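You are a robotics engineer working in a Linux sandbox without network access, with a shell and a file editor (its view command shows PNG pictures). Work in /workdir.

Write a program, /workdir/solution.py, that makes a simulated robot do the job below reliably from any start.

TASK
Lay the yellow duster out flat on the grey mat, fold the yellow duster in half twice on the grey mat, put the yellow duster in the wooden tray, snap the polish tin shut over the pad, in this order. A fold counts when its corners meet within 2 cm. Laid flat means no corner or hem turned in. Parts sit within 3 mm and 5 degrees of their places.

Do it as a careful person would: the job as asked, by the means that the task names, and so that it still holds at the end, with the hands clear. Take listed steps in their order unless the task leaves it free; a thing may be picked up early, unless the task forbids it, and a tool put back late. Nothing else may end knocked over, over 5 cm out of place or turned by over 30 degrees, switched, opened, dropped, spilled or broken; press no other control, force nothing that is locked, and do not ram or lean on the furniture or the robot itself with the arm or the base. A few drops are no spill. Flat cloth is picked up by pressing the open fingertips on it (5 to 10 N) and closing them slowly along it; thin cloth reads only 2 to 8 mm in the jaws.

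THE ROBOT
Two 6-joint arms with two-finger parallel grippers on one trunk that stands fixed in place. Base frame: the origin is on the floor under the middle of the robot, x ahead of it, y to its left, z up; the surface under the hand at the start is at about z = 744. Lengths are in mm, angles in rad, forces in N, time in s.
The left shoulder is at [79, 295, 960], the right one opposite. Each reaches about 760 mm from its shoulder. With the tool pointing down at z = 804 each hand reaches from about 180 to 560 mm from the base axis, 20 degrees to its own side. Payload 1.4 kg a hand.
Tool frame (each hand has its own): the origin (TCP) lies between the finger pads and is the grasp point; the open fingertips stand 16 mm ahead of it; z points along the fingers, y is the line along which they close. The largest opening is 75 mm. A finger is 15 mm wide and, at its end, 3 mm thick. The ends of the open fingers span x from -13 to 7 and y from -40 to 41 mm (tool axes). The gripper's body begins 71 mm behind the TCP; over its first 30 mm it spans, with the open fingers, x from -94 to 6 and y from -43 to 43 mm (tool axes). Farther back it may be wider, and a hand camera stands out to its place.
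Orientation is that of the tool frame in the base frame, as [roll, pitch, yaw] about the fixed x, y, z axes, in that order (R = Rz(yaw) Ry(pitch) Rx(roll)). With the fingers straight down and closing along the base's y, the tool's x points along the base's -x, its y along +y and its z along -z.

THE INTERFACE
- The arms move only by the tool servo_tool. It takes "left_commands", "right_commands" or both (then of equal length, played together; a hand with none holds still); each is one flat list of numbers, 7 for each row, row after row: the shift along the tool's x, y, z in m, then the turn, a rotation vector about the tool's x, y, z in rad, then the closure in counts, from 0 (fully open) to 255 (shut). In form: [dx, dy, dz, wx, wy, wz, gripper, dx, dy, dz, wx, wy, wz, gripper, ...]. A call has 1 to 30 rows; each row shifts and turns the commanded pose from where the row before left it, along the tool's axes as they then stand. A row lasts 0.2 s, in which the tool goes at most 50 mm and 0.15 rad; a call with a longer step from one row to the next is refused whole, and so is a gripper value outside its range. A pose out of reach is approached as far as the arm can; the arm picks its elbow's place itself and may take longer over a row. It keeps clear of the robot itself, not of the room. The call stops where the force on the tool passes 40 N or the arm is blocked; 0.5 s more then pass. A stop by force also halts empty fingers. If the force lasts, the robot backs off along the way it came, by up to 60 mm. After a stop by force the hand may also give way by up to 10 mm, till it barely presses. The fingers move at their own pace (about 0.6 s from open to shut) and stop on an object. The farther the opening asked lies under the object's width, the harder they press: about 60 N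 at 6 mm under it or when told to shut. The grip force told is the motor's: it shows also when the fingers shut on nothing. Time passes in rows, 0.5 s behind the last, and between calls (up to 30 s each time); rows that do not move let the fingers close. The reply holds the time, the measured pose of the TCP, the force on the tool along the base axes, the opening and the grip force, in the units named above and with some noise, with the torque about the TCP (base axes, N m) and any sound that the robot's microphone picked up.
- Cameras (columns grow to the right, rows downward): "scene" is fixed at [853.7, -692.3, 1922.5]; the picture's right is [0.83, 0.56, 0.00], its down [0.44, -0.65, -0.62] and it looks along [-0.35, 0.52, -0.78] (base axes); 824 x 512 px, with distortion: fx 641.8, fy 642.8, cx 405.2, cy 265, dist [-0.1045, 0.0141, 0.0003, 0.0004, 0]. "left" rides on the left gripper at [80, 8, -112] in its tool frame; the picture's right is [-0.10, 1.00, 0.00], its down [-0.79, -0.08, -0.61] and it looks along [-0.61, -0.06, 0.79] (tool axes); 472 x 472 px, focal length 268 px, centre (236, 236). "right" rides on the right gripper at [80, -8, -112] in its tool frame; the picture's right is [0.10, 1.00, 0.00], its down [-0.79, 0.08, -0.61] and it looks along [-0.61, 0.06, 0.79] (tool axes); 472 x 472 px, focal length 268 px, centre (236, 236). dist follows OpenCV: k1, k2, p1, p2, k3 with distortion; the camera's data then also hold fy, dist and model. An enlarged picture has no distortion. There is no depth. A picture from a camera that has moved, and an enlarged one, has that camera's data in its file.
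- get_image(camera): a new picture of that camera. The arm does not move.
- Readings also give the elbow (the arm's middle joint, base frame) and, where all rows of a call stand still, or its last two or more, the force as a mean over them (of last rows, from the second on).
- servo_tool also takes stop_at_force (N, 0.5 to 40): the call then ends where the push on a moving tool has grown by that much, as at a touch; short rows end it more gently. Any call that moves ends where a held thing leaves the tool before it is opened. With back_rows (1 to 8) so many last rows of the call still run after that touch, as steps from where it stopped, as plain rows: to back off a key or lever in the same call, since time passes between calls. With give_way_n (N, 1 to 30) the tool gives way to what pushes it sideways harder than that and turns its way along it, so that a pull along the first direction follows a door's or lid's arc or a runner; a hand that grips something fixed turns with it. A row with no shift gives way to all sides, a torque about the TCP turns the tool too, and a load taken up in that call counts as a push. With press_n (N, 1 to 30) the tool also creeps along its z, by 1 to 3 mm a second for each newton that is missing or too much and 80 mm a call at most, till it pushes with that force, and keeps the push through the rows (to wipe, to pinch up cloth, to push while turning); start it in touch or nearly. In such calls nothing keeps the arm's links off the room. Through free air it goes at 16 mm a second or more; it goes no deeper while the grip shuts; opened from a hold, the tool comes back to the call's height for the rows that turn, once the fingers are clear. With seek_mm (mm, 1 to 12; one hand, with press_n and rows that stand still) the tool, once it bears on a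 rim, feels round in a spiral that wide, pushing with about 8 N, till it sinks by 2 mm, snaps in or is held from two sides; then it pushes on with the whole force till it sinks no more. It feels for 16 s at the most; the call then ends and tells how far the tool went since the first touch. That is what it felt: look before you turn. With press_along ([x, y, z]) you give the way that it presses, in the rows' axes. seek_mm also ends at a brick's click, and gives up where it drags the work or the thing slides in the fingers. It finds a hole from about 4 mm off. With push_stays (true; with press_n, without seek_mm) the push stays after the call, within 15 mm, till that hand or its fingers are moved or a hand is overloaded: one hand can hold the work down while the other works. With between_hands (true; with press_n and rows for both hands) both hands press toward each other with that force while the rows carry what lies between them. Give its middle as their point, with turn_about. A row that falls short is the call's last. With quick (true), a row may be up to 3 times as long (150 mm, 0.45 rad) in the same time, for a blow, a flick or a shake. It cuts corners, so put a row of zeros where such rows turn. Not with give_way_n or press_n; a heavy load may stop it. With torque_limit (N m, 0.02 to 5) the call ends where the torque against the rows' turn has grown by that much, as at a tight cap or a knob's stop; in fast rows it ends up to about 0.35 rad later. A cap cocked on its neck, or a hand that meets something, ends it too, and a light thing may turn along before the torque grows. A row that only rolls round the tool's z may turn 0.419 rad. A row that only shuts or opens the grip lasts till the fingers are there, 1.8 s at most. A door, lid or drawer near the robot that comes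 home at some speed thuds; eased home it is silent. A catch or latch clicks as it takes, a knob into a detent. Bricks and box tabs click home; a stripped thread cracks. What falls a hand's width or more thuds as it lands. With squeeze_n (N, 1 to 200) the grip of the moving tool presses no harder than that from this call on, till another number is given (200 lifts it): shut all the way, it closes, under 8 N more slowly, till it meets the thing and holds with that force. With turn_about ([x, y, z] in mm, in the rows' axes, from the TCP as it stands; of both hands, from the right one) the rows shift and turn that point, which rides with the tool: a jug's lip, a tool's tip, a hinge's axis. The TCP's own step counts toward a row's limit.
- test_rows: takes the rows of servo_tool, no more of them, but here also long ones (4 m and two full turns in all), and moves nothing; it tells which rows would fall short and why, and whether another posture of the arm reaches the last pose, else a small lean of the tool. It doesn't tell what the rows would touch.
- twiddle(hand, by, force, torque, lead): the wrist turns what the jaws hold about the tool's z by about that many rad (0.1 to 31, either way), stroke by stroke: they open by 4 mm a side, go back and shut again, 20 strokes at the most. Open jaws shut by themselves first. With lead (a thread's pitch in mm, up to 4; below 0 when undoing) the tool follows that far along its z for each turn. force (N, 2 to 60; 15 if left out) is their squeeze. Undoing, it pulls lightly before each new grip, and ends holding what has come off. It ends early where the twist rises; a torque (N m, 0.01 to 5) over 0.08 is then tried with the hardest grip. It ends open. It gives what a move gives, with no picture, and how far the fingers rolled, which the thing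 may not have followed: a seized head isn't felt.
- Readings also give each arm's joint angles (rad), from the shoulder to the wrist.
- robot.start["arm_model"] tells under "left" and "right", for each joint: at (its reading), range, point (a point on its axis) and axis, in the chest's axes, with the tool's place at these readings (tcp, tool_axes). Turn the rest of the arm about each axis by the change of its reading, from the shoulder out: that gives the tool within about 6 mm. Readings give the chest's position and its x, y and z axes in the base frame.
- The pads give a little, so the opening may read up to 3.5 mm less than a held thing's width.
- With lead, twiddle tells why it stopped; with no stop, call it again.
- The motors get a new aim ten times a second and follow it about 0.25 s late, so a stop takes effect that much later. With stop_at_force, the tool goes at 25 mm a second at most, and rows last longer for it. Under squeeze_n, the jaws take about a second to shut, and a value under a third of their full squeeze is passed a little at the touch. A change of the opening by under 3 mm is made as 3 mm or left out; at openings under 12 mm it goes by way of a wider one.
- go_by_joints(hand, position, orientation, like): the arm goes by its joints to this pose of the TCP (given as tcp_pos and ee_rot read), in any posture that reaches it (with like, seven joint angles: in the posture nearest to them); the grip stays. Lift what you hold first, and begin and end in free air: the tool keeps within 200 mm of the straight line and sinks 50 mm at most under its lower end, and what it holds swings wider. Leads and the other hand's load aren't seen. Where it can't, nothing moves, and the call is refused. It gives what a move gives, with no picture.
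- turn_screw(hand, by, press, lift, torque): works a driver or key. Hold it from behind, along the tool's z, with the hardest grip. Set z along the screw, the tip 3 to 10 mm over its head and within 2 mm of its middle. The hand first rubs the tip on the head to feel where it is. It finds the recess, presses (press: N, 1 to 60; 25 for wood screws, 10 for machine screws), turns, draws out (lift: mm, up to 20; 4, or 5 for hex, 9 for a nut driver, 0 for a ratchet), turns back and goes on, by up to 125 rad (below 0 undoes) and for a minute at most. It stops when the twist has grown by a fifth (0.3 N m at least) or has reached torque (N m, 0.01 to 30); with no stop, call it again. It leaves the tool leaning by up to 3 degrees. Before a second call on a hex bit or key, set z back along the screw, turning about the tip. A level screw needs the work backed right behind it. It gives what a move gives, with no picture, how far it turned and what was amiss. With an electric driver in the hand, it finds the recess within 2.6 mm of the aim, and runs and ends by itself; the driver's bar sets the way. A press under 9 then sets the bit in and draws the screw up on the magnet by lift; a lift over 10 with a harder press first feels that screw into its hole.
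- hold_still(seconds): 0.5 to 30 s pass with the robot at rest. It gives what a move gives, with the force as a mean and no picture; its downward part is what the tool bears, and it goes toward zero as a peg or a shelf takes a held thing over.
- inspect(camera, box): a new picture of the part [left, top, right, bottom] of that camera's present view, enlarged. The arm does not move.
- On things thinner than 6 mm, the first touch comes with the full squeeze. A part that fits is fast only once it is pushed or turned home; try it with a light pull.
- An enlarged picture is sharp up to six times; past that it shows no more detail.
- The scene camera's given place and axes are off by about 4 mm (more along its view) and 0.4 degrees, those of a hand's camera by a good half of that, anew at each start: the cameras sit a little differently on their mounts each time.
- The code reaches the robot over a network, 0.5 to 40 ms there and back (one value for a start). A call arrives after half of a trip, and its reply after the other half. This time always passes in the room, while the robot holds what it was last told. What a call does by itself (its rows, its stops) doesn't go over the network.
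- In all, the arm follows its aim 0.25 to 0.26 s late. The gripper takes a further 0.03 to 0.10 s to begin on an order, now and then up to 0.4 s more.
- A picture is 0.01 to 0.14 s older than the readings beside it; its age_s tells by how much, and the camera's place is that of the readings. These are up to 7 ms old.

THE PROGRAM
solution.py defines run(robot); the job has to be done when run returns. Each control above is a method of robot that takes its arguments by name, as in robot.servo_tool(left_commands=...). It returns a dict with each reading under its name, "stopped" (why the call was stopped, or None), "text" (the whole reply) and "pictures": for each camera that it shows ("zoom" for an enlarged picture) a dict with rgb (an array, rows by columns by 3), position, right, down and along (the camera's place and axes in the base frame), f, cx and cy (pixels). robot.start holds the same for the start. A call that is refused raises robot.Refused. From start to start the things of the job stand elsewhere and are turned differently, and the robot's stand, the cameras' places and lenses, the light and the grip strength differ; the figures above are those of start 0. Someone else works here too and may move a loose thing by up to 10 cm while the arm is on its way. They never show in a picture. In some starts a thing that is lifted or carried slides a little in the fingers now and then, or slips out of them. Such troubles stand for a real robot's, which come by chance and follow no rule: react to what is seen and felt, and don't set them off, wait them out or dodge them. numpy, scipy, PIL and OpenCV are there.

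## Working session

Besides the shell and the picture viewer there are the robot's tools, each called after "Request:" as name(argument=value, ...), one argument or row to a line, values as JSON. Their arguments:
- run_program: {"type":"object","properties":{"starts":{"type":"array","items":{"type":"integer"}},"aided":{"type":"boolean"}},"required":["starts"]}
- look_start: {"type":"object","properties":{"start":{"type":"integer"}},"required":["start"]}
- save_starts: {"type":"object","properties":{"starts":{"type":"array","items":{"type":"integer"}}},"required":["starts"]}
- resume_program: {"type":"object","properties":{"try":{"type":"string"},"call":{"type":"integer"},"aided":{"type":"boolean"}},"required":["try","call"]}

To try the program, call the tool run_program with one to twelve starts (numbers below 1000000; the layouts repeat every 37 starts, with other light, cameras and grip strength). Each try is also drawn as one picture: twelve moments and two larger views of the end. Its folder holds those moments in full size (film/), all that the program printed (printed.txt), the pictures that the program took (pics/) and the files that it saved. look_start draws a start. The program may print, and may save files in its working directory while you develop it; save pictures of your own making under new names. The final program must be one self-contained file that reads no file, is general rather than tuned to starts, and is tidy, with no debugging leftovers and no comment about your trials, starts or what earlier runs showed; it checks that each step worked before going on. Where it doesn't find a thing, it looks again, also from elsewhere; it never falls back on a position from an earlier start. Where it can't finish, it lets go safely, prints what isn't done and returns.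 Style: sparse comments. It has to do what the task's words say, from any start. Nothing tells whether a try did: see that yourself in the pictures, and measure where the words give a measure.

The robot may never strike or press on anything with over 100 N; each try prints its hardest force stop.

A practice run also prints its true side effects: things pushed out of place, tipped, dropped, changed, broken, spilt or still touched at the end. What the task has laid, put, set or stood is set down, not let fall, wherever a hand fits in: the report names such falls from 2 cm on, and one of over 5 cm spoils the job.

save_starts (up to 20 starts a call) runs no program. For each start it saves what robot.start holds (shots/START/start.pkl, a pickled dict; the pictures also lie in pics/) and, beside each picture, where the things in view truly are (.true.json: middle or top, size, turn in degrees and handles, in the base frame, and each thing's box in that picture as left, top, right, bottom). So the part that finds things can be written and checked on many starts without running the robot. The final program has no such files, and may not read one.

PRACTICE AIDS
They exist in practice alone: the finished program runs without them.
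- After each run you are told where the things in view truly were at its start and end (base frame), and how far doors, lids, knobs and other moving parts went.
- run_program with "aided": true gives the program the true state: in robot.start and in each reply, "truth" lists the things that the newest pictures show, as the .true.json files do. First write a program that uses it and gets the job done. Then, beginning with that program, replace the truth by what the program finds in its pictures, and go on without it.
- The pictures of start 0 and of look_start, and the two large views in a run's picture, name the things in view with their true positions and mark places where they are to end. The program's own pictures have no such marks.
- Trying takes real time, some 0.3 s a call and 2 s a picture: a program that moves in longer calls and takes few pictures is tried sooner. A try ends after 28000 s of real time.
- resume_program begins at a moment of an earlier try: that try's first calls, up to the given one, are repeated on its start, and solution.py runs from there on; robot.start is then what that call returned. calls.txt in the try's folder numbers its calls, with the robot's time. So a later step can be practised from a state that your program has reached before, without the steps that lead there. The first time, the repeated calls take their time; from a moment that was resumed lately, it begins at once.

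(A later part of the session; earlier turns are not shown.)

View /workdir/view/a.jpg

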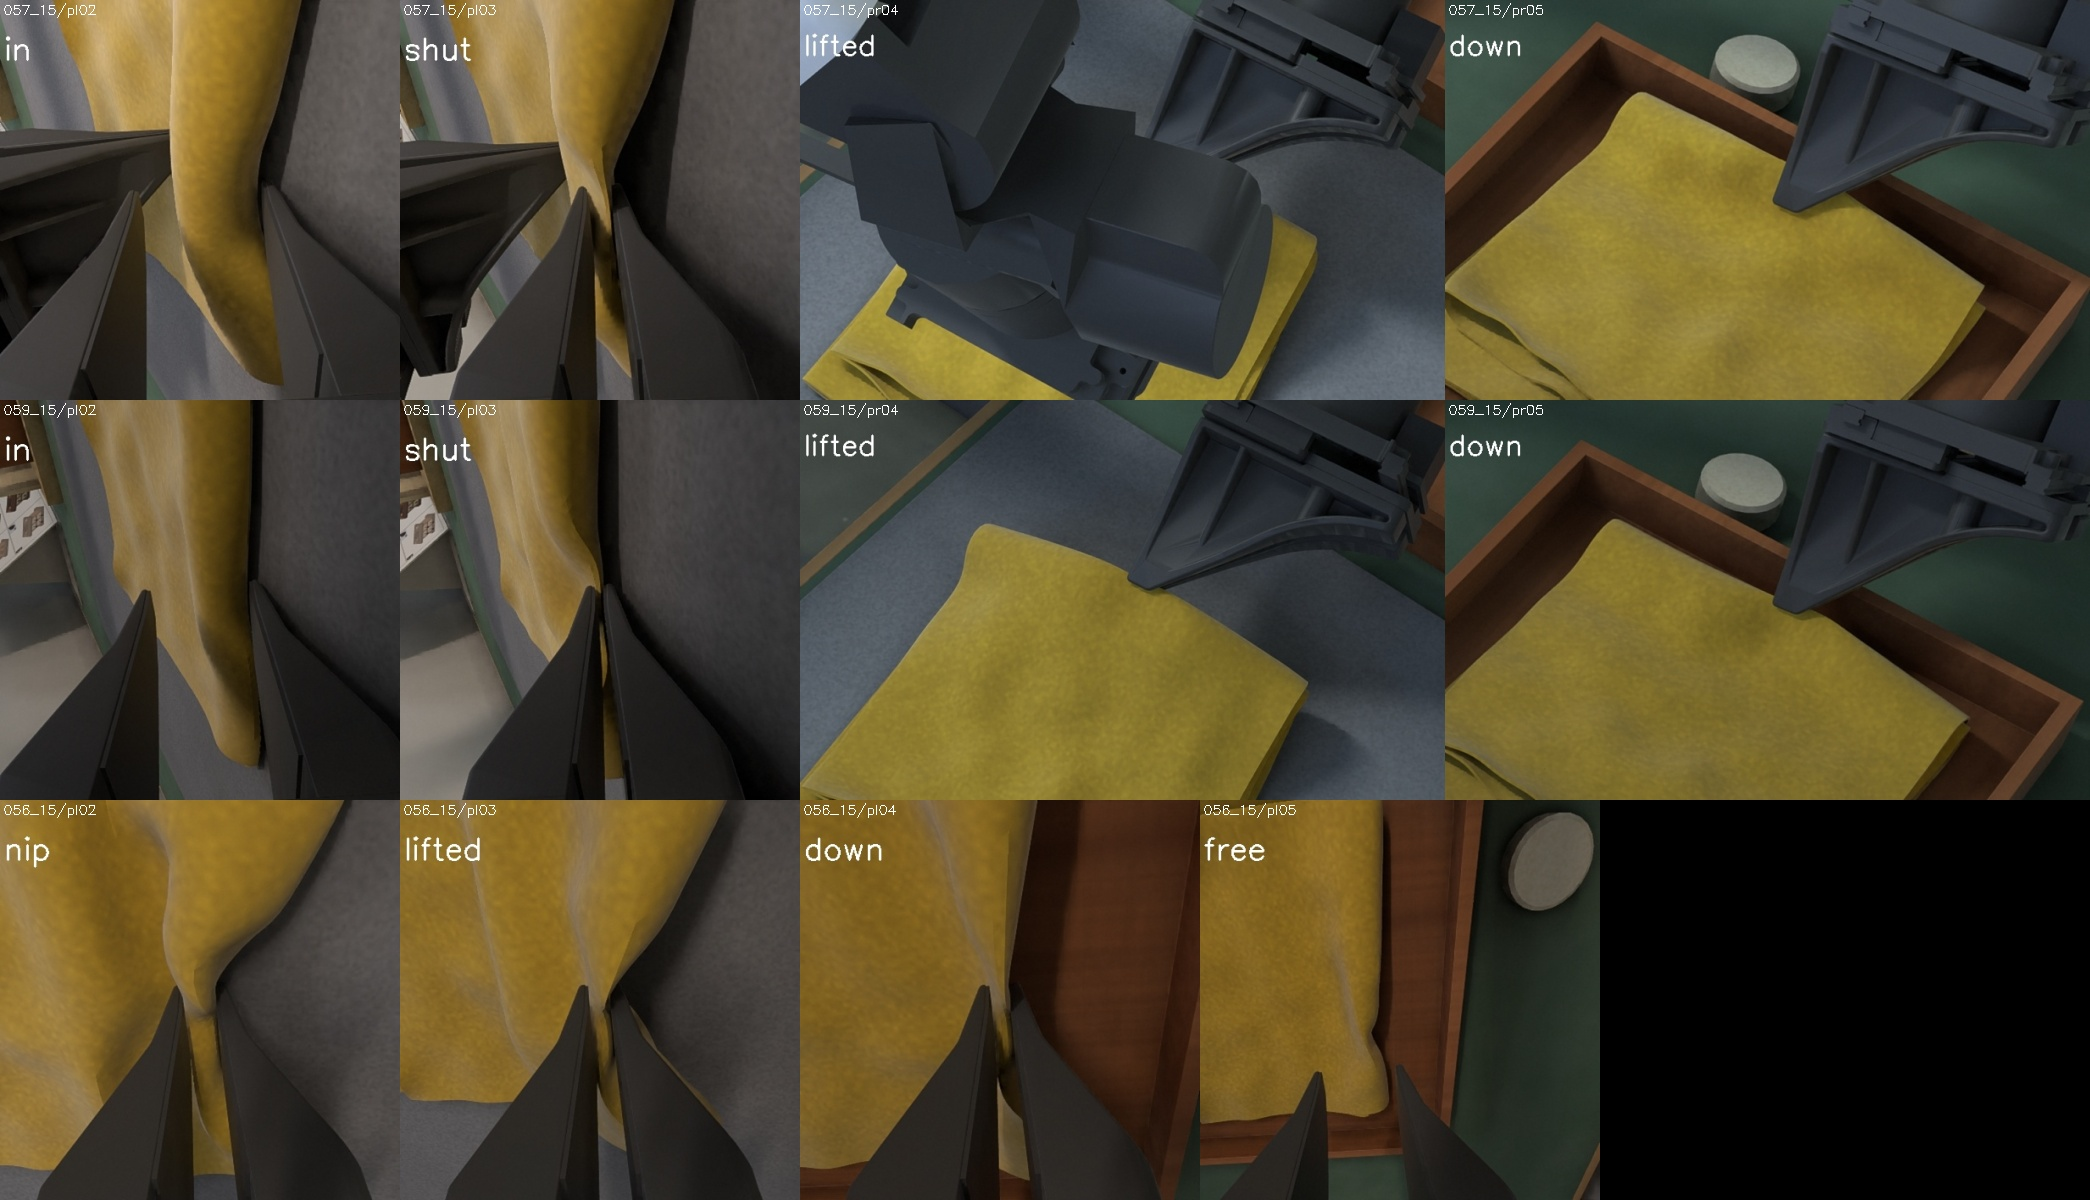

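```bash
cd /workdir; wc -l src/*.py; cat dev/build.sh; cat src/00_geometry.py src/10_camera.py src/20_rig.py
```

```text
  153 src/00_geometry.py
  198 src/10_camera.py
  196 src/20_rig.py
  208 src/30_outline.py
  121 src/40_bench.py
  261 src/50_hands.py
  575 src/60_duster.py
  233 src/70_tin.py
   58 src/80_run.py
 2003 total
#!/bin/sh
cd /workdir; cat src/*.py dev/debug.py $@ > solution.py
python3 - >> solution.py <<'E'
import glob
C={}
for f in sorted(glob.glob('/workdir/runs/*/calib.txt')): C.update(eval(open(f).read()))
print('CALIB='+repr(C))
E
python3 -m py_compile solution.py
"""Lay out, fold and stow the duster, then snap the polish tin shut over its pad.

Lengths are in mm. A pose is (tip, R): the point between the fingertips and the tool's axes.
"""
import contextlib
import itertools

import cv2
import numpy as np
from scipy.ndimage import gaussian_filter, gaussian_filter1d, map_coordinates
from scipy.optimize import least_squares
from scipy.spatial.transform import Rotation

LEFT, RIGHT = HANDS = ('left', 'right')
SCENE = 'scene'
TABLE_Z, MAT_Z = 740.0, 744.0
MAT_HALF = np.array([240.0, 250.0])
SIDE = 348.0
ARM_BASE = {LEFT: np.array([60.0, 300.0, 960.0]), RIGHT: np.array([60.0, -300.0, 960.0])}
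TIP = np.array([0.0, 0.0, 16.0])
UP = np.array([0.0, 0.0, 1.0])
FULL_GAP = 75.0


class Setback(Exception):
    """A step did not work; it may be tried again."""


# ---------------------------------------------------------------- geometry

def vec(*values):
    return np.array(values, float)


def at(point, z):
    return vec(point[0], point[1], z)


def norm(v):
    return float(np.linalg.norm(v))


def unit(v):
    return v / (norm(v) + 1e-9)


def heading(v):
    return float(np.arctan2(v[1], v[0]))


def toward(angle):
    return vec(np.cos(angle), np.sin(angle))


def across(v):
    return vec(-v[1], v[0])


def wrap(angle, period=2 * np.pi):
    return (angle + period / 2) % period - period / 2


def turn(rotvec):
    return cv2.Rodrigues(np.asarray(rotvec, float))[0]


def turn_between(R0, R1):
    return Rotation.from_matrix(R0.T @ R1).as_rotvec()


def tool(azimuth, tilt=0.0):
    """Fingers down, leaning toward the azimuth and closing across it."""
    return turn([0, 0, azimuth]) @ turn([0, np.pi - tilt, 0])


def bearing(hand, point):
    return heading(point[:2] - ARM_BASE[hand][:2])


def attitude(hand, tip, R):
    """R as a lean (a level rotation vector) and an azimuth within half a turn of the arm's bearing."""
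    lean = unit(np.cross(-UP, R[:, 2])) * np.arccos(np.clip(-R[2, 2], -1, 1))
    ahead = bearing(hand, tip)
    return vec(lean[0], lean[1], ahead + wrap(heading(-turn(-lean) @ R[:, 0]) - ahead))


def from_attitude(angles):
    return turn(at(angles, 0)) @ tool(angles[2])


def posture(hand, tip, R):
    """A point on each joint's axis, the axes, and the margin to the arm's limits."""
    upper, fore, link = 264.0, 252.2, 74.0
    wrist = tip - R @ (TIP + [44, 0, 166.3])
    swing = bearing(hand, wrist)
    plane = turn([0, 0, swing])
    out, hinge = plane[:, 0], plane[:, 1]
    M = plane.T @ R
    pitch = np.arctan2(M[0, 2], M[2, 2]) % (2 * np.pi)
    yaw, roll = np.arcsin(np.clip(-M[1, 2], -1, 1)), np.arctan2(M[1, 0], M[1, 1])
    shoulder = ARM_BASE[hand] + 20 * out
    knuckle = wrist - link * (np.sin(pitch) * out + np.cos(pitch) * UP)
    span = knuckle - shoulder
    bend = np.arccos(np.clip((span @ span - upper ** 2 - fore ** 2) / (2 * upper * fore), -1, 1))
    lift = np.arctan2(span @ out, span[2]) - np.arctan2(fore * np.sin(bend), upper + fore * np.cos(bend))
    elbow = shoulder + upper * (np.sin(lift) * out + np.cos(lift) * UP)
    bend += 0.2402
    margin = min((upper + fore - 4 - norm(span)) / 200, 2.06 - lift, lift + 1.536, 3.054 - bend,
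                 1.536 - abs(pitch - lift - bend), 1.536 - abs(yaw), 2.06 - abs(roll), 1.45 - abs(swing),
                 (norm((wrist - shoulder)[:2]) - 70) / 100)
    points = [ARM_BASE[hand], shoulder, elbow, knuckle, wrist, wrist]
    axes = [UP, hinge, hinge, hinge, np.cos(pitch) * out - np.sin(pitch) * UP, R[:, 2]]
    return points, axes, margin


def balls(hand, tip, R):
    """Centres and radii of balls that hold the hand and the forearm."""
    _, _, elbow, knuckle, wrist, _ = posture(hand, tip, R)[0]
    parts = np.array([(-5, 0, -35, 32), (-44, 0, -120, 68), (65, 0, -130, 42), (-44, 0, -180, 52)], float)
    arm = [knuckle + share * (elbow - knuckle) for share in (0, 0.25, 0.5, 0.75, 1)]
    return np.vstack([tip + parts[:, :3] @ R.T, arm]), np.r_[parts[:, 3], [52] * len(arm)]


def clearance(poses):
    """The room between the two arms."""
    (left, left_radii), (right, right_radii) = (balls(hand, *poses[hand][:2]) for hand in HANDS)
    return (np.linalg.norm(left[:, None] - right, axis=2) - left_radii[:, None] - right_radii).min()


def with_offsets(hand, tip, R, offsets):
    """The pose that results from turning each joint by its offset."""
    points, axes, _ = posture(hand, tip, R)
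    for point, axis, offset in reversed(list(zip(points, axes, offsets))):
        step = turn(axis * offset)
        tip, R = point + step @ (tip - point), step @ R
    return tip, R


class Frame:
    """A place and a turn on the table."""

    def __init__(self, origin, yaw):
        self.origin, self.yaw = np.array(origin[:2], float), float(yaw)
        self.x = toward(yaw)
        self.y = across(self.x)

    def world(self, local):
        return self.origin + np.asarray(local, float) @ np.array([self.x, self.y])

    def local(self, world):
        return (np.asarray(world, float)[..., :2] - self.origin) @ np.array([self.x, self.y]).T


# ---------------------------------------------------------------- pictures

class View:
    """A picture with its camera."""

    def __init__(self, picture):
        self.rgb = picture['rgb']
        self.position = np.array(picture['position'], float)
        self.axes = np.array([picture['right'], picture['down'], picture['along']], float)
        self.focal = vec(picture['f'], picture.get('fy', picture['f']))
        self.centre = vec(picture['cx'], picture['cy']) - 0.5
        self.dist = list(picture.get('dist', (0, 0)))[:2]
        self.hidden = np.zeros(self.rgb.shape[:2], bool)
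        logs = np.log(cv2.GaussianBlur(self.rgb.astype(np.float32), (0, 0), 0.8) + 4)
        self.red, self.blue, self.light = logs[..., 0] - logs[..., 1], logs[..., 2] - logs[..., 1], logs[..., 1]

    def moved(self, rotation, pivot, shift):
        other = object.__new__(View)
        other.__dict__.update(self.__dict__)
        other.position = pivot + rotation @ (self.position - pivot) + shift
        other.axes = self.axes @ rotation.T
        return other

    def stretch(self, flat):
        r2 = np.minimum((flat ** 2).sum(-1, keepdims=True), 2)
        return 1 + self.dist[0] * r2 + self.dist[1] * r2 ** 2

    def project(self, points):
        local = (np.asarray(points, float) - self.position) @ self.axes.T
        flat = local[..., :2] / np.maximum(local[..., 2:], 1)
        return flat * self.stretch(flat) * self.focal + self.centre

    def rays(self, pixels):
        seen = flat = (np.asarray(pixels, float) - self.centre) / self.focal
        for _ in range(4):
            flat = seen / self.stretch(flat)
        return flat @ self.axes[:2] + self.axes[2]

    def ground(self, pixels, z):
        rays = self.rays(pixels)
        return (self.position + rays * (z - self.position[2]) / rays[..., 2:])[..., :2]

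    def sample(self, image, points):
        """The image's values where a grid of points appears; nan outside the picture."""
        pixels = np.clip(self.project(points), -9, 9999).astype(np.float32)
        return cv2.remap(image.astype(np.float32), pixels, None, cv2.INTER_LINEAR, borderValue=np.nan)

    def hide(self, points, margin):
        """Marks the convex body with these corners as standing in the way."""
        depth = (points - self.position) @ self.axes[2] - 10
        front, back = points[depth > 0], points[depth <= 0]
        if len(front):
            share = depth[depth > 0][:, None] / (depth[depth > 0][:, None] - depth[depth <= 0])
            cut = front[:, None] + share[..., None] * (back - front[:, None])
            hull = cv2.convexHull(np.round(self.project(np.vstack([front, *cut]))).astype(np.int32))
            body = np.zeros(self.hidden.shape, np.uint8)
            cv2.fillConvexPoly(body, hull, 1)
            self.hidden |= grown(body, margin)

    def yellow(self):
        return (self.blue < -0.33) & (self.red < -0.55 * self.blue) & (self.red > -0.02)

    def green(self):
        return (self.red < -0.11) & (self.blue < -0.03)

    def grey(self):
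        return (abs(self.red) < 0.13) & (self.blue > -0.06) & (self.blue < 0.25)

    def wooden(self):
        return (self.red > 0.22) & (self.red > -0.65 * self.blue) & (self.red < -2 * self.blue)

    def crimson(self):
        return (self.red > 0.3) & (self.red > -2 * self.blue)

    def shine(self):
        """How much lighter each place is than the table top."""
        green = self.green()
        return self.light - np.median(self.light[green] if green.any() else self.light)

    def cream(self, least=0.4):
        return (self.red > -0.08) & (self.red < 0.22) & (self.blue > -0.33) & (self.blue < -0.01) & (self.shine() > least)

    def inside_tin(self):
        return self.yellow() | self.cream() | (self.shine() < -0.8) & ~self.green() & ~self.crimson()


def disc(radius):
    return cv2.getStructuringElement(cv2.MORPH_ELLIPSE, (2 * int(radius) + 1,) * 2)


def grown(mask, radius):
    return cv2.dilate(mask.astype(np.uint8), disc(radius)) > 0


def shrunk(mask, radius):
    return cv2.erode(mask.astype(np.uint8), disc(radius)) > 0


def largest(mask):
    count, labels, stats, _ = cv2.connectedComponentsWithStats(mask.astype(np.uint8))
    return labels == 1 + np.argmax(stats[1:, cv2.CC_STAT_AREA]) if count > 1 else mask


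class Grid:
    """A square top view of the table; columns run along the frame's x, rows along its y."""

    def __init__(self, frame, half, cell):
        self.frame, self.cell = frame, cell
        self.ticks = np.arange(-half, half + cell / 2, cell)
        self.points = frame.world(np.dstack(np.meshgrid(self.ticks, self.ticks)))

    def level(self, z):
        return np.dstack([self.points, np.full(self.points.shape[:2], z)])

    def place(self, cells):
        return self.frame.world(self.ticks[0] + self.cell * np.asarray(cells, float))


def box_mean(image, half, cell):
    return cv2.blur(image, tuple(2 * int(round(h / cell)) + 1 for h in half), borderType=cv2.BORDER_CONSTANT)


def rough_mat(view):
    """The grey rectangle that the green table top surrounds."""
    cell, ring = 6, 36
    green = grown(shrunk(view.green(), 3), 3)
    table = np.zeros(green.shape, np.uint8)
    if green.any():
        cv2.fillConvexPoly(table, cv2.convexHull(cv2.findNonZero(green.astype(np.uint8))), 1)
    grey = (view.grey() | view.yellow()) & (table > 0)
    share = np.prod(MAT_HALF) / np.prod(MAT_HALF + ring)
    best = (-np.inf, None)
    for yaw in np.radians(np.arange(-60, 31, 3)):
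        grid = Grid(Frame((480, -100), yaw), 700, cell)
        is_green, is_grey = (np.nan_to_num(view.sample(m, grid.level(MAT_Z))) for m in (green, grey))
        inside = box_mean(is_green, MAT_HALF, cell)
        around = (box_mean(is_green, MAT_HALF + ring, cell) - share * inside) / (1 - share)
        score = around - 3 * inside + 2 * box_mean(is_grey, MAT_HALF, cell)
        row, column = np.unravel_index(np.argmax(score), score.shape)
        if score[row, column] > best[0]:
            best = (score[row, column], Frame(grid.place((column, row)), yaw))
    return best[1]


def mat_rim(mat, eye):
    """Points along the mat's outline as it appears from the eye, and their outward directions."""
    points, normals = [], []
    for axis, sign in itertools.product((0, 1), (-1, 1)):
        normal = sign * (mat.x, mat.y)[axis]
        middle = mat.origin + normal * MAT_HALF[axis]
        z = TABLE_Z if (eye[:2] - middle) @ normal > 0 else MAT_Z
        for step in np.linspace(-1, 1, 39) * (MAT_HALF[1 - axis] - 8):
            points.append(at(middle + step * across(normal), z))
            normals.append(at(normal, 0))
    return np.array(points), np.array(normals)


def match_rim(view, mat, reach):
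    """Seeks the step from grey to green within reach (px) of the mat's expected outline."""
    points, normals = mat_rim(mat, view.position)
    pixels = view.project(points)
    along = view.project(points + np.cross(UP, normals)) - pixels
    out = along[:, ::-1] * [1, -1] / (np.linalg.norm(along, axis=1, keepdims=True) + 1e-9)
    out *= np.sign(((view.project(points + normals) - pixels) * out).sum(1))[:, None]
    steps = np.arange(-reach - 3, reach + 3.1, 0.5)
    probes = pixels[:, None] + out[:, None] * steps[:, None]

    def read(image, outside=np.nan):
        return map_coordinates(image.astype(np.float32), [probes[..., 1], probes[..., 0]], order=1, cval=outside)

    tint, light = read(view.red + view.blue), read(view.light)
    fits = (read(view.grey() & ~view.hidden)[:, :-12] > 0.5) & (read(view.green())[:, 12:] > 0.5)
    fits &= light[:, :-12] > light[:, 12:] - 0.1
    drop = np.where(fits, (tint[:, :-4] - tint[:, 4:])[:, 4:-4], 0)
    peak = drop.max(1, keepdims=True)
    weight = np.clip(drop - 0.6 * peak, 0, None) * (abs(np.arange(drop.shape[1]) - drop.argmax(1)[:, None]) < 5)
    shift = (weight * steps[6:-6]).sum(1) / (weight.sum(1) + 1e-9)
    good = (peak[:, 0] > 0.1) & ((points - view.position) @ view.axes[2] > 30)
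    return good, (pixels + out * shift[:, None])[good], out[good]


def fit_to_rim(model, spread, reaches, noise):
    """Finds the parameters at which each (view, mat) of model(parameters) shows the rim where it is expected."""
    guess = np.zeros(len(spread))
    for reach in reaches:
        matches = [match_rim(view, mat, reach) for view, mat in model(guess * spread)]
        scale = max(reach / 6, noise)

        def misfit(x):
            errors = np.concatenate([((view.project(mat_rim(mat, view.position)[0][good]) - pixels) * out).sum(1)
                                     for (view, mat), (good, pixels, out) in zip(model(x * spread), matches)])
            return np.r_[np.sign(errors) * np.sqrt(np.log1p((errors / scale) ** 2)) / 2, x]

        result = least_squares(misfit, guess, max_nfev=15)
        guess = result.x
    return guess * spread, int((abs(result.fun[:-len(spread)]) < 0.5).sum())


# ---------------------------------------------------------------- the robot

def box(xs, ys, zs):
    return np.array(list(itertools.product(xs, ys, zs)), float)


def closure(gap):
    return 255 * (1 - gap / FULL_GAP)


SHUT, OPEN = 255.0, 0.0
TRUNK_PLATE = box((-30, 175), (-410, 410), (805, 860))
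HAND_BODY = box((-100, 10), (-66, 66), (-62, -200))
PALM = box((-94, 6), (-43, 43), (-71,))
HAND_CAMERA = box((0, 105), (-32, 32), (-92, -150))
FINGER = np.vstack([box((-14, 8), (-1, 5), (18,)), box((-50, 8), (-1, 28), (-62,))])
EYE = vec(80, 0, -112)
WALLS = vec(450, 664)


class Rig:
    """The robot, with its readings corrected by what the cameras showed."""

    def __init__(self, robot):
        self.robot, self.state = robot, robot.start
        self.errors = {hand: np.zeros(15) for hand in HANDS}
        self.scene_error, self.mat = np.zeros(6), None
        self.scene = View(robot.start['pictures'].get(SCENE) or self.picture(SCENE))
        self.grip = {hand: SHUT if self.state[hand + '_grasp_force'] > 5 else closure(self.gap(hand))
                     for hand in HANDS}

    def gap(self, hand):
        return float(np.clip(self.state[hand + '_finger_gap'], 0, FULL_GAP))

    def force(self, hand):
        return np.array(self.state[hand + '_contact_force'], float)

    def torque(self, hand):
        return np.array(self.state[hand + '_torque'], float)

    def reading(self, hand):
        R = Rotation.from_euler('xyz', self.state[hand + '_ee_rot']).as_matrix()
        return self.state[hand + '_tcp_pos'] + R @ TIP, R

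    def pose(self, hand):
        tip, R = with_offsets(hand, *self.reading(hand), self.errors[hand][:6])
        return tip + self.errors[hand][6:9], R

    def tip(self, hand):
        return self.pose(hand)[0]

    def as_read(self, hand, tip, R):
        return with_offsets(hand, tip - self.errors[hand][6:9], R, -self.errors[hand][:6])

    def reaches(self, hand, tip, R, margin=0.05):
        parts = tip + (np.vstack([EYE, PALM]) - TIP) @ R.T
        if ((parts[:, 0] < [208] + [186] * len(PALM)) & (parts[:, 2] < 895)).any() or posture(hand, tip, R)[2] < 0:
            return False
        return posture(hand, *self.as_read(hand, tip, R))[2] > margin

    def fits(self, hand, tip, R, margin=0.05, leeway=0):
        """Whether the arm reaches the pose and keeps off the walls behind the table and at its left."""
        parts = tip + (np.vstack([HAND_BODY, HAND_CAMERA]) - TIP) @ R.T
        farthest = np.vstack([self.mat.local(parts), self.mat.local(posture(hand, tip, R)[0][3]) + 62])
        return (farthest < WALLS + leeway).all() and self.reaches(hand, tip, R, margin)

    def leaned(self, hand, tip, R, margin=0.05):
        """R, leaned away from the shoulder as far as it takes to reach the tip."""
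        axis = at(-across(toward(bearing(hand, tip))), 0)
        for angle in np.arange(0, 1.7, 0.025):
            if self.reaches(hand, tip, turn(axis * angle) @ R, margin):
                return turn(axis * angle) @ R
        return R

    def course(self, goals, step, rows, pace):
        """For each hand the (tip, R, grip) that lead through its goals in short steps."""
        paths = {hand: [(*self.pose(hand), self.grip[hand])] for hand in goals}
        for stage in range(max(map(len, goals.values()))):
            legs, count = {}, rows
            for hand, path in paths.items():
                goal = goals[hand][stage] if stage < len(goals[hand]) else (None, None, None)
                tip, R, grip = (old if new is None else new for old, new in zip(path[-1], goal))
                moves = goal[0] is not None or goal[1] is not None
                start = attitude(hand, *path[-1][:2])
                spin = attitude(hand, tip, self.leaned(hand, tip, R) if moves else R) - start
                legs[hand] = (path[-1][0], start, path[-1][2], tip - path[-1][0], spin, grip - path[-1][2], moves)
                count = max(count, int(np.ceil(max(norm(tip - path[-1][0]) / step, norm(spin) / 0.13) / pace)))
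            for hand, (tip, start, grip, shift, spin, squeeze, moves) in legs.items():
                for share in np.arange(1, count + 1) / count:
                    there, turned = tip + shift * share, from_attitude(start + spin * share)
                    paths[hand].append((there, self.leaned(hand, there, turned, 0.02) if moves else turned,
                                        grip + squeeze * share))
        return paths

    def move(self, goals, step=42, rows=1, rest=0, **options):
        """Takes each hand through its (tip, R, grip) goals; None keeps a part as it is."""
        goals = {hand: goal if isinstance(goal, list) else [goal] for hand, goal in goals.items()}
        pace = 3 if options.get('quick') else 1
        paths = self.course(goals, step, rows, pace)
        for hand, path in paths.items():
            if min(posture(hand, tip, R)[2] for tip, R, _ in path) < -0.2:
                raise Setback(f'the way is out of the {hand} arm\'s reach')
        read = [[(*self.as_read(hand, tip, R), grip) for tip, R, grip in path] for hand, path in paths.items()]
        commands = []
        for before, after in itertools.pairwise(zip(*read)):
            legs = [(R0, tip1 - R1 @ TIP - tip0 + R0 @ TIP, turn_between(R0, R1), np.clip(grip, 0, 255))
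                    for (tip0, R0, _), (tip1, R1, grip) in zip(before, after)]
            size = max(max(norm(shift) / 49, norm(spin) / 0.148) for _, shift, spin, _ in legs)
            parts = max(1, int(np.ceil(size / pace)))
            for part in range(parts):
                commands.append([[*(shift @ R @ turn(spin * part / parts) / parts / 1000), *(spin / parts), grip]
                                 for R, shift, spin, grip in legs])
        commands += [[[0] * 6 + row[6:] for row in commands[-1]]] * rest
        for first in range(0, len(commands), 30):
            batch = np.round(commands[first:first + 30], 6)
            self.state = self.robot.servo_tool(
                **{hand + '_commands': batch[:, i].ravel().tolist() for i, hand in enumerate(goals)}, **options)
            self.grip.update(zip(goals, batch[-1, :, 6]))
            if self.state['stopped']:
                break
        return self.state['stopped']

    def go(self, goals, **options):
        """A move through free air; it has to arrive."""
        goals = {hand: goal if isinstance(goal, list) else [goal] for hand, goal in goals.items()}
        ends = {hand: goal[-1][0] for hand, goal in goals.items() if goal[-1][0] is not None}
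        for _ in range(3):
            stopped = self.move(goals, **options)
            if not stopped and all(norm(self.tip(hand) - end) < 30 for hand, end in ends.items()):
                return
            goals = {hand: self.remaining(hand, goal) for hand, goal in goals.items()}
        raise Setback('the arm was stopped on its way')

    def remaining(self, hand, goal):
        placed = [i for i, (tip, _, _) in enumerate(goal) if tip is not None]
        return goal[min(placed, key=lambda i: norm(goal[i][0] - self.tip(hand)), default=0):]

    def settle(self, goals, within=1.5):
        for _ in range(3):
            if all(norm(self.tip(hand) - goal[0]) < within for hand, goal in goals.items()):
                break
            self.move(goals)

    def picture(self, camera, window=None):
        if window is None:
            return self.robot.get_image(camera=camera)['pictures'][camera]
        return self.robot.inspect(camera=camera, box=[int(v) for v in window])['pictures']['zoom']

    def corrected(self, view, hand, reading, errors):
        tip, R = with_offsets(hand, *reading, errors[:6])
        view = view.moved(turn(reading[1] @ errors[9:12]), view.position, reading[1] @ errors[12:])
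        return view.moved(R @ reading[1].T, reading[0], tip + errors[6:9] - reading[0])

    def look(self, camera, window=None):
        view = View(self.picture(camera, window))
        if camera == SCENE:
            view = view.moved(turn(self.scene_error[:3]), view.position, self.scene_error[3:])
        else:
            view = self.corrected(view, camera, self.reading(camera), self.errors[camera])
        return self.masked(view, camera)

    def masked(self, view, camera):
        """Marks where the robot itself stands in the picture."""
        scale = view.focal[0] / 268
        view.hide(TRUNK_PLATE, 4 * scale)
        for hand in HANDS:
            tip, R = self.pose(hand)
            parts = [(FINGER + [0, self.gap(hand) / 2, 0]) * [1, side, 1] for side in (-1, 1)] + [HAND_BODY]
            for part in parts + [HAND_CAMERA] * (hand != camera):
                view.hide(tip + (part - TIP) @ R.T, scale * (7 if hand == camera else 2))
            if hand != camera:
                cube = box(*[(-50, 50)] * 3)
                for ends in itertools.pairwise(posture(hand, tip, R)[0][:5]):
                    view.hide(np.vstack([end + cube for end in ends]), 1)
        return view

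    def zoom_on(self, points): #dev
        return self.look(SCENE, self.window(self.scene, points)) #dev
 #dev
    def window(self, view, points):
        """The part of the view that holds these points."""
        pixels, size = view.project(points), view.rgb.shape[1::-1]
        low, high = np.clip(pixels.min(0), 0, np.subtract(size, 60)), np.clip(pixels.max(0), 60, size)
        return [*low, *np.maximum(high, low + 60)]

    def viewpoint(self, hand, target, height, azimuth):
        """A pose from which the hand's camera, about this high above the target, sees it clear of the fingers."""
        options = itertools.product(np.arange(-0.2, 0.9, 0.05), (0.25, 0.15, 0.05), (1, 0.9, 0.8, 0.7))
        for tilt, ahead, scale in sorted(options, key=lambda o: abs(o[0] + 0.1) - 2 * o[1] - 2 * o[2]):
            R, sight = tool(azimuth, tilt), tool(azimuth, tilt + ahead)[:, 2]
            tip = target + sight * scale * height / sight[2] - R @ (EYE - TIP)
            if self.fits(hand, tip, R, 0.08):
                return tip, R
        raise Setback('the arm cannot look there')
```

```bash
cd /workdir; cat src/30_outline.py src/40_bench.py
```

```text
# ---------------------------------------------------------------- outlines

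def filled(mask):
    contours, _ = cv2.findContours(mask.astype(np.uint8), cv2.RETR_EXTERNAL, cv2.CHAIN_APPROX_NONE)
    return cv2.drawContours(np.zeros(mask.shape, np.uint8), contours, -1, 1, cv2.FILLED) > 0


def fit_line(points):
    middle = points.mean(0)
    direction = np.linalg.svd(points - middle, full_matrices=False)[2][0]
    return middle, direction * np.sign(direction @ (points[-1] - points[0]))


def crossing(first, second):
    return first[0] + first[1] * ((second[0] - first[0]) @ across(second[1])) / (first[1] @ across(second[1]) + 1e-9)


def straight_run(points, slack=6):
    """The chord from the first point as far as the points keep to a straight line."""
    for end in range(10, len(points), 3):
        if abs((points[:end] - points[0]) @ across(unit(points[end] - points[0]))).max() > slack:
            return points[end - 3] - points[0]
    return points[-1] - points[0]


class Tip:
    """A place on the rim; its quality tells how much it looks like one of the duster's corners."""

    def __init__(self, outline, index):
        sides = [outline.rim[(index + way * np.arange(200)) % len(outline.rim)] for way in (1, -1)]
        lines = [fit_line(side[5:26]) for side in sides]
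        self.point = outline.rim[index]
        self.angle = (heading(lines[1][1]) - heading(lines[0][1])) % (2 * np.pi)
        self.inward = toward(heading(lines[0][1]) + self.angle / 2)
        self.hems = [straight_run(side) for side in sides]
        self.blunt = norm(crossing(*lines) - self.point)
        if self.blunt < 9 and abs(self.angle - np.pi / 2) < 0.45:
            self.point = crossing(*lines)
        square = np.exp(-((self.angle - np.pi / 2) / 0.35) ** 2 - (max(self.blunt - 4, 0) / 7) ** 2)
        straight = np.mean([min(norm(hem) / 120, 1) for hem in self.hems])
        self.quality = max(square * (0.4 + 0.6 * straight), float(np.interp(self.angle, (1.1, 2.6), (0.45, 0))))

    def link(self, other):
        """How likely the other tip is the next corner along one of this one's hems."""
        chord = other.point - self.point
        fits = max(np.exp(-(wrap(heading(hem) - heading(chord)) / 0.22) ** 2) * min(norm(hem) / norm(chord), 1) ** 0.5
                   for hem in self.hems)
        return self.quality * fits * np.interp(norm(chord), (120, 320, 375, 410), (0, 1, 1, 0))


class Outline:
    """Where a thing lies: of its colour in some view and of another in none."""

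    CELL = 2

    def __init__(self, frame, views, colour=View.yellow, z=MAT_Z + 2, thinnest=1):
        self.grid, self.views = Grid(frame, 560, self.CELL), views
        level = self.grid.level(z)
        seen, bare = np.zeros((2, *level.shape[:2]), bool)
        for view in views:
            thing = filled(colour(view))
            seen |= view.sample(thing, level) > 0.5
            bare |= view.sample(~thing & ~view.hidden, level) > 0.5
        self.mask = filled(largest(grown(shrunk(seen & ~bare, thinnest), thinnest)))
        self.area = self.mask.sum() * self.CELL ** 2
        if self.area < 2500:
            raise Setback('it is not in sight')
        contour = max(cv2.findContours(self.mask.astype(np.uint8), cv2.RETR_EXTERNAL, cv2.CHAIN_APPROX_NONE)[0],
                      key=len)[:, 0]
        self.rim, self.sure = self.traced(contour, grown(bare, 3)[contour[:, 1], contour[:, 0]])
        self.points = self.grid.points[self.mask]
        self.centre = self.points.mean(0)

    def traced(self, contour, sure):
        """The rim anticlockwise in steps of one cell, and where it borders on bare table."""
        rim = gaussian_filter1d(self.grid.place(contour), 1.2, axis=0, mode='wrap')
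        if cv2.contourArea(rim.astype(np.float32), True) < 0:
            rim, sure = rim[::-1], sure[::-1]
        way = np.r_[0, np.cumsum(np.linalg.norm(np.diff(rim, axis=0), axis=1))]
        steps = np.arange(0, way[-1], self.CELL)
        return np.c_[np.interp(steps, way, rim[:, 0]), np.interp(steps, way, rim[:, 1])], np.interp(steps, way, sure) > 0.5

    def strayed(self, other):
        """How far most of the rim lies from the other outline's."""
        rim = self.rim[self.sure] if self.sure.any() else self.rim
        return np.median(np.linalg.norm(rim[::4, None] - other.rim, axis=2).min(1))

    def distance(self, point):
        return np.linalg.norm(self.rim - point, axis=1).min()

    def corner(self, guess, inward, reach=20):
        """The corner near the guess whose edges face against these two directions."""
        along = np.roll(self.rim, -3, 0) - np.roll(self.rim, 3, 0)
        facing = np.c_[-along[:, 1], along[:, 0]] @ inward.T / (np.linalg.norm(along, axis=1, keepdims=True) + 1e-9)
        for _ in range(2):
            local = (self.rim - guess) @ inward.T
            on_edge = self.sure[:, None] & (facing > 0.85) & (abs(local) < reach) & (abs(local[:, ::-1] - 28) < 24)
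            guess = guess + [np.median(local[on, k]) if on.sum() > 4 else 0 for k, on in enumerate(on_edge.T)] @ inward
            reach = 12
        return guess

    def right_end(self, yaw, depth):
        """The near and far corner at the right end of a strip that lies about square with the yaw, and its frame."""
        best = (-1, None, None)
        for frame in (Frame((0, 0), yaw + swing) for swing in np.arange(-0.36, 0.37, 0.02)):
            x, y = frame.local(self.rim[self.sure]).T
            x, y = x[y < y.min() + 100], y[y < y.min() + 100]
            end = np.median(y[y < y.min() + 12])
            near, far = np.percentile(x, (8, 92))
            near, far = (near, near + depth) if near < np.median(x) - depth / 2 and far - near < depth - 15 else (far - depth, far)
            support = (np.minimum.reduce([abs(x - near), abs(x - far), abs(y - end)]) < 3).sum()
            if support > best[0]:
                best = (support, frame, frame.world([(near, end), (far, end)]))
        _, frame, guesses = best
        return [self.corner(guess, np.array([way * frame.x, frame.y])) for guess, way in zip(guesses, (1, -1))], frame

    def tips(self):
        """The places where the rim sticks out, and plain places between them."""
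        ahead, behind = (np.roll(self.rim, shift, 0) - self.rim for shift in (-18, 18))
        angles = (np.arctan2(behind[:, 1], behind[:, 0]) - np.arctan2(ahead[:, 1], ahead[:, 0])) % (2 * np.pi)
        free, found = self.sure & (angles < 3.4), []
        for index in np.argsort(angles):
            if free[index]:
                found.append(Tip(self, index))
                free[np.arange(index - 20, index + 21) % len(free)] = False
        return found


class Rectangle:
    """The four straight edges that fit an outline; the corners run anticlockwise from the near left one."""

    def __init__(self, outline, frame):
        rim = outline.rim
        corners = cv2.boxPoints(cv2.minAreaRect(rim.astype(np.float32))).astype(float)
        angles = [(heading(corner - corners.mean(0)) - frame.yaw - np.pi / 2) % (2 * np.pi) for corner in corners]
        corners = corners[np.argsort(angles)]
        for slack in (30, 12, 6):
            lines = []
            for start, end in zip(corners, np.roll(corners, -1, 0)):
                along, off = ((rim - start) @ np.c_[unit(end - start), across(unit(end - start))]).T
                near = (abs(along / norm(end - start) - 0.5) < 0.42) & (abs(off) < slack) & outline.sure
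                lines.append(fit_line(rim[near]) if near.sum() > 10 else (start, unit(end - start)))
            corners = np.array([crossing(lines[i - 1], lines[i]) for i in range(4)])
        self.corners, self.centre = corners, corners.mean(0)
        self.edges = np.roll(corners, -1, 0) - corners
        self.lengths = np.linalg.norm(self.edges, axis=1)
        self.width, self.depth = self.lengths[0::2].mean(), self.lengths[1::2].mean()
        self.yaw = heading(self.edges[1] - self.edges[3])
        border = np.vstack([corner + np.outer(np.linspace(0, 1, 60), edge) for corner, edge in zip(corners, self.edges)])
        apart = np.linalg.norm(border[:, None] - rim, axis=2)
        self.dent = max(apart.min(0)[outline.sure].max(initial=0), apart.min(1)[outline.sure[apart.argmin(1)]].max(initial=0))

    def misfit(self, first, second):
        """How far the edges are from having these two lengths in turn."""
        return min(abs(self.lengths - sides).max() for sides in ([first, second] * 2, [second, first] * 2))

    def inward(self, corner):
        """The directions of the two edges that leave a corner."""
        return np.array([unit(self.edges[corner]), across(unit(self.edges[corner]))])

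    def middle(self, edge):
        """An edge's middle and the direction along it."""
        return self.corners[edge] + self.edges[edge] / 2, unit(self.edges[edge])


def best_path(gain):
    """The columns of the way down the rows that gains most, and its mean gain."""
    total, moves = np.zeros(gain.shape[1]), []
    for row in gain[::-1]:
        options = np.array([np.roll(total, -move) - 0.5 * abs(move) for move in (-1, 0, 1)])
        options[0, 0] = options[2, -1] = -np.inf
        total = options.max(0) + row
        moves.append(options.argmax(0) - 1)
    path = [total.argmax()]
    for move in moves[:0:-1]:
        path.append(path[-1] + move[path[-1]])
    return np.array(path), total.max() / len(gain)


def top_edge(view, start, along, inward, z):
    """How far inward of the start the innermost edge runs that shows as a sharp step to a darker outside."""
    cell = 0.5
    ways, depths = np.arange(0, 56, cell), np.arange(-14, 54, cell)
    points = start + ways[:, None, None] * along + depths[:, None] * inward
    points = np.dstack([points, np.full(points.shape[:2], z)])
    light = np.where(view.sample(view.hidden, points) < 0.5, view.sample(view.light, points), np.nan)
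    fine, broad = (gaussian_filter(light, (1.5, width), order=(0, 1)) for width in (0.8, 3))
    step = np.nan_to_num(fine - broad)
    gain = np.clip(step / (1.5 * np.median(abs(step[:, depths > 20])) + 1e-4), -1, 5)
    places = []
    for _ in range(5):
        path, sharpness = best_path(gain)
        DBG.append((points[np.arange(len(path)), path], sharpness, np.percentile(depths[path[:60]], 10))) #dev
        if sharpness < 2.4:
            break
        places.append(np.percentile(depths[path[:60]], 10))
        gain[abs(np.arange(len(depths)) - path[:, None]) < 4] = -1
    return max(places, default=0.0)


def far_edge(view, start, inward, z):
    """How far inward of the start the duster begins."""
    depths = np.arange(-18, 40, 0.5)
    points = start + depths[:, None] * inward + np.arange(-1.5, 2)[:, None, None] * across(inward)
    bare = view.sample(~view.yellow(), np.dstack([points, np.full(points.shape[:2], z)])) > 0.5
    return depths[0] + 0.5 * np.median(bare.sum(1))


# ---------------------------------------------------------------- the workplace

ARM_SPREAD = vec(*[0.03] * 6, *[6] * 3, *[0.004] * 3, *[2] * 3)
PARKED = {LEFT: (vec(330, 330, 1040), tool(0, 0.2), OPEN), RIGHT: (vec(330, -330, 1040), tool(0, 0.2), OPEN)}
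STAY = (None, None, None)


class Bench:
    """The robot at the table, and where the mat lies."""

    def __init__(self, robot):
        self.rig = Rig(robot)
        self.mat = self.work = None
        self.usual = {}

    def find_mat(self):
        rig = self.rig
        for attempt in range(3):
            view = rig.masked(View(rig.picture(SCENE)), SCENE)
            rough = rough_mat(view)

            def model(x):
                return [(view.moved(turn(x[:3]), view.position, x[3:6]), Frame(rough.origin + x[6:8], rough.yaw + x[8]))]

            fit, support = fit_to_rim(model, vec(*[0.005] * 3, *[4] * 3, 30, 30, 0.1), (14, 6, 3), 0.5)
            if support >= 25:
                rig.scene_error, self.mat = fit[:6], model(fit)[0][1]
                rig.mat, self.work = self.mat, Frame((0, 0), self.mat.yaw)
                return
            rig.go({hand: (tip + [-70, 0, 60 * attempt], R, grip) for hand, (tip, R, grip) in PARKED.items()})
        raise Setback('the grey mat is not in sight')

    def calibrate(self):
        """Learns how each arm's readings are off, from several views of the mat's edges."""
        rig = self.rig
        tours = {LEFT: [(170, 200, 300, 0.4), (-20, 250, 240, -0.3), (60, 330, 380, 0.2), (100, 150, 400, -0.3)],
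                 RIGHT: [(170, -190, 300, -0.3), (-80, -220, 240, 0.4), (130, 130, 330, 0.0), (60, -150, 420, 0.2)]}
        seen = {hand: [] for hand in HANDS}
        for stops in zip(*tours.values()):
            goals = {}
            for hand, (x, y, height, swing) in zip(tours, stops):
                target = at(self.mat.world((x, y)), MAT_Z)
                goals[hand] = (*rig.viewpoint(hand, target, height, bearing(hand, target) + swing), OPEN)
            rig.move(goals, rest=1)
            for hand in HANDS:
                seen[hand].append((rig.masked(View(rig.picture(hand)), hand), rig.reading(hand)))
        for hand in HANDS:
            def model(x):
                return [(rig.corrected(view, hand, reading, x), self.mat) for view, reading in seen[hand]]

            errors, support = fit_to_rim(model, ARM_SPREAD, (36, 16, 6, 3), 0.7)
            note('calibrated', hand, np.degrees(errors[:6]), errors[6:9], np.degrees(errors[9:12]), errors[12:], support)
            if support < 80:
                raise Setback("the mat's edges are not in sight")
            rig.errors[hand] = self.usual[hand] = errors

    def sighted(self, hand):
        """The hand's view; the mat's edges in it tell how the arm is off in this posture."""
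        rig = self.rig
        view, reading = View(rig.picture(hand)), rig.reading(hand)
        view.hidden = rig.masked(rig.corrected(view, hand, reading, rig.errors[hand]), hand).hidden

        def errors(change):
            return self.usual[hand] + np.r_[change, np.zeros(6)]

        change, support = fit_to_rim(lambda x: [(rig.corrected(view, hand, reading, errors(x)), self.mat)],
                                     vec(*[0.008] * 6, *[2] * 3), (12, 4), 0.7)
        rig.errors[hand] = self.usual[hand] #dev
        before = rig.pose(hand) #dev
        rig.errors[hand] = errors(change * (support >= 20))
        note('  sighted', hand, support, rig.tip(hand) - before[0], 57.3 * before[1] @ turn_between(before[1], rig.pose(hand)[1]))
        return rig.corrected(view, hand, reading, rig.errors[hand])

    def on_mat(self, points, margin=0):
        return (abs(self.mat.local(points)) < MAT_HALF - margin).all()

    def clears(self, tip, R):
        """Whether the hand keeps off the mat and off what stands beside it."""
        parts = tip + (np.vstack([PALM, box((-100, 10), (-66, 66), (-101, -200)), HAND_CAMERA]) - TIP) @ R.T
        side = self.mat.local(parts)[:, 1]
        return (parts[:, 2] - MAT_Z > np.select([side > MAT_HALF[1] + 15, side < -MAT_HALF[1] - 55], [36, 155], 12)).all()

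    def overlook(self, hand, point, height=420):
        target = at(point, MAT_Z)
        return (*self.rig.viewpoint(hand, target, height, bearing(hand, target) / 2), OPEN)

    def scene_view(self, xs=(-300, 300), ys=(-290, 520)):
        corners = [at(self.mat.world(corner), MAT_Z) for corner in itertools.product(xs, ys)]
        return self.rig.look(SCENE, self.rig.window(self.rig.scene, corners))

    def peering(self, hand, frame, target):
        """A pose for a close, slanting view of the target from the frame's right and, if possible, its far side."""
        for ahead, azimuth, aside in itertools.product(np.arange(-0.4, 0.9, 0.15), (1.9, 1.55, 1.2, 0.85), (0, -0.25, 0.25)):
            R, sight = tool(frame.yaw + azimuth), unit(at(ahead * frame.x + 0.55 * frame.y, -1))
            seen = R @ unit(vec(-0.22, aside, 1))
            R = turn(unit(np.cross(seen, sight)) * np.arccos(seen @ sight)) @ R
            tip = target - 235 * sight - R @ (EYE - TIP)
            if self.rig.fits(hand, tip, R, 0.08) and self.clears(tip, R):
                note('PEERING', hand, float(ahead), azimuth, aside)
                return tip, R, OPEN
        raise Setback('the arm cannot look there')

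    def press(self, hand, goal=STAY, rows=5, force=8, **options):
        """Presses straight down while the rows run."""
        down = [round(float(v), 3) for v in -UP @ self.rig.pose(hand)[1]]
        return self.rig.move({hand: goal}, rows=rows, press_n=force, press_along=down, **options)

    def touch(self, hand, force=8):
        """Sinks until the fingertips bear on something, and tells at what height."""
        for _ in range(4):
            before = self.rig.tip(hand)[2]
            self.press(hand, force=force)
            if self.rig.force(hand)[2] > force / 2 or abs(self.rig.tip(hand)[2] - before) < 1:
                break
        return self.rig.tip(hand)[2]

    def park(self, hands=HANDS):
        rig = self.rig
        rig.go({hand: [(at(rig.tip(hand), max(rig.tip(hand)[2], 900)), None, None), PARKED[hand]] for hand in hands})
```

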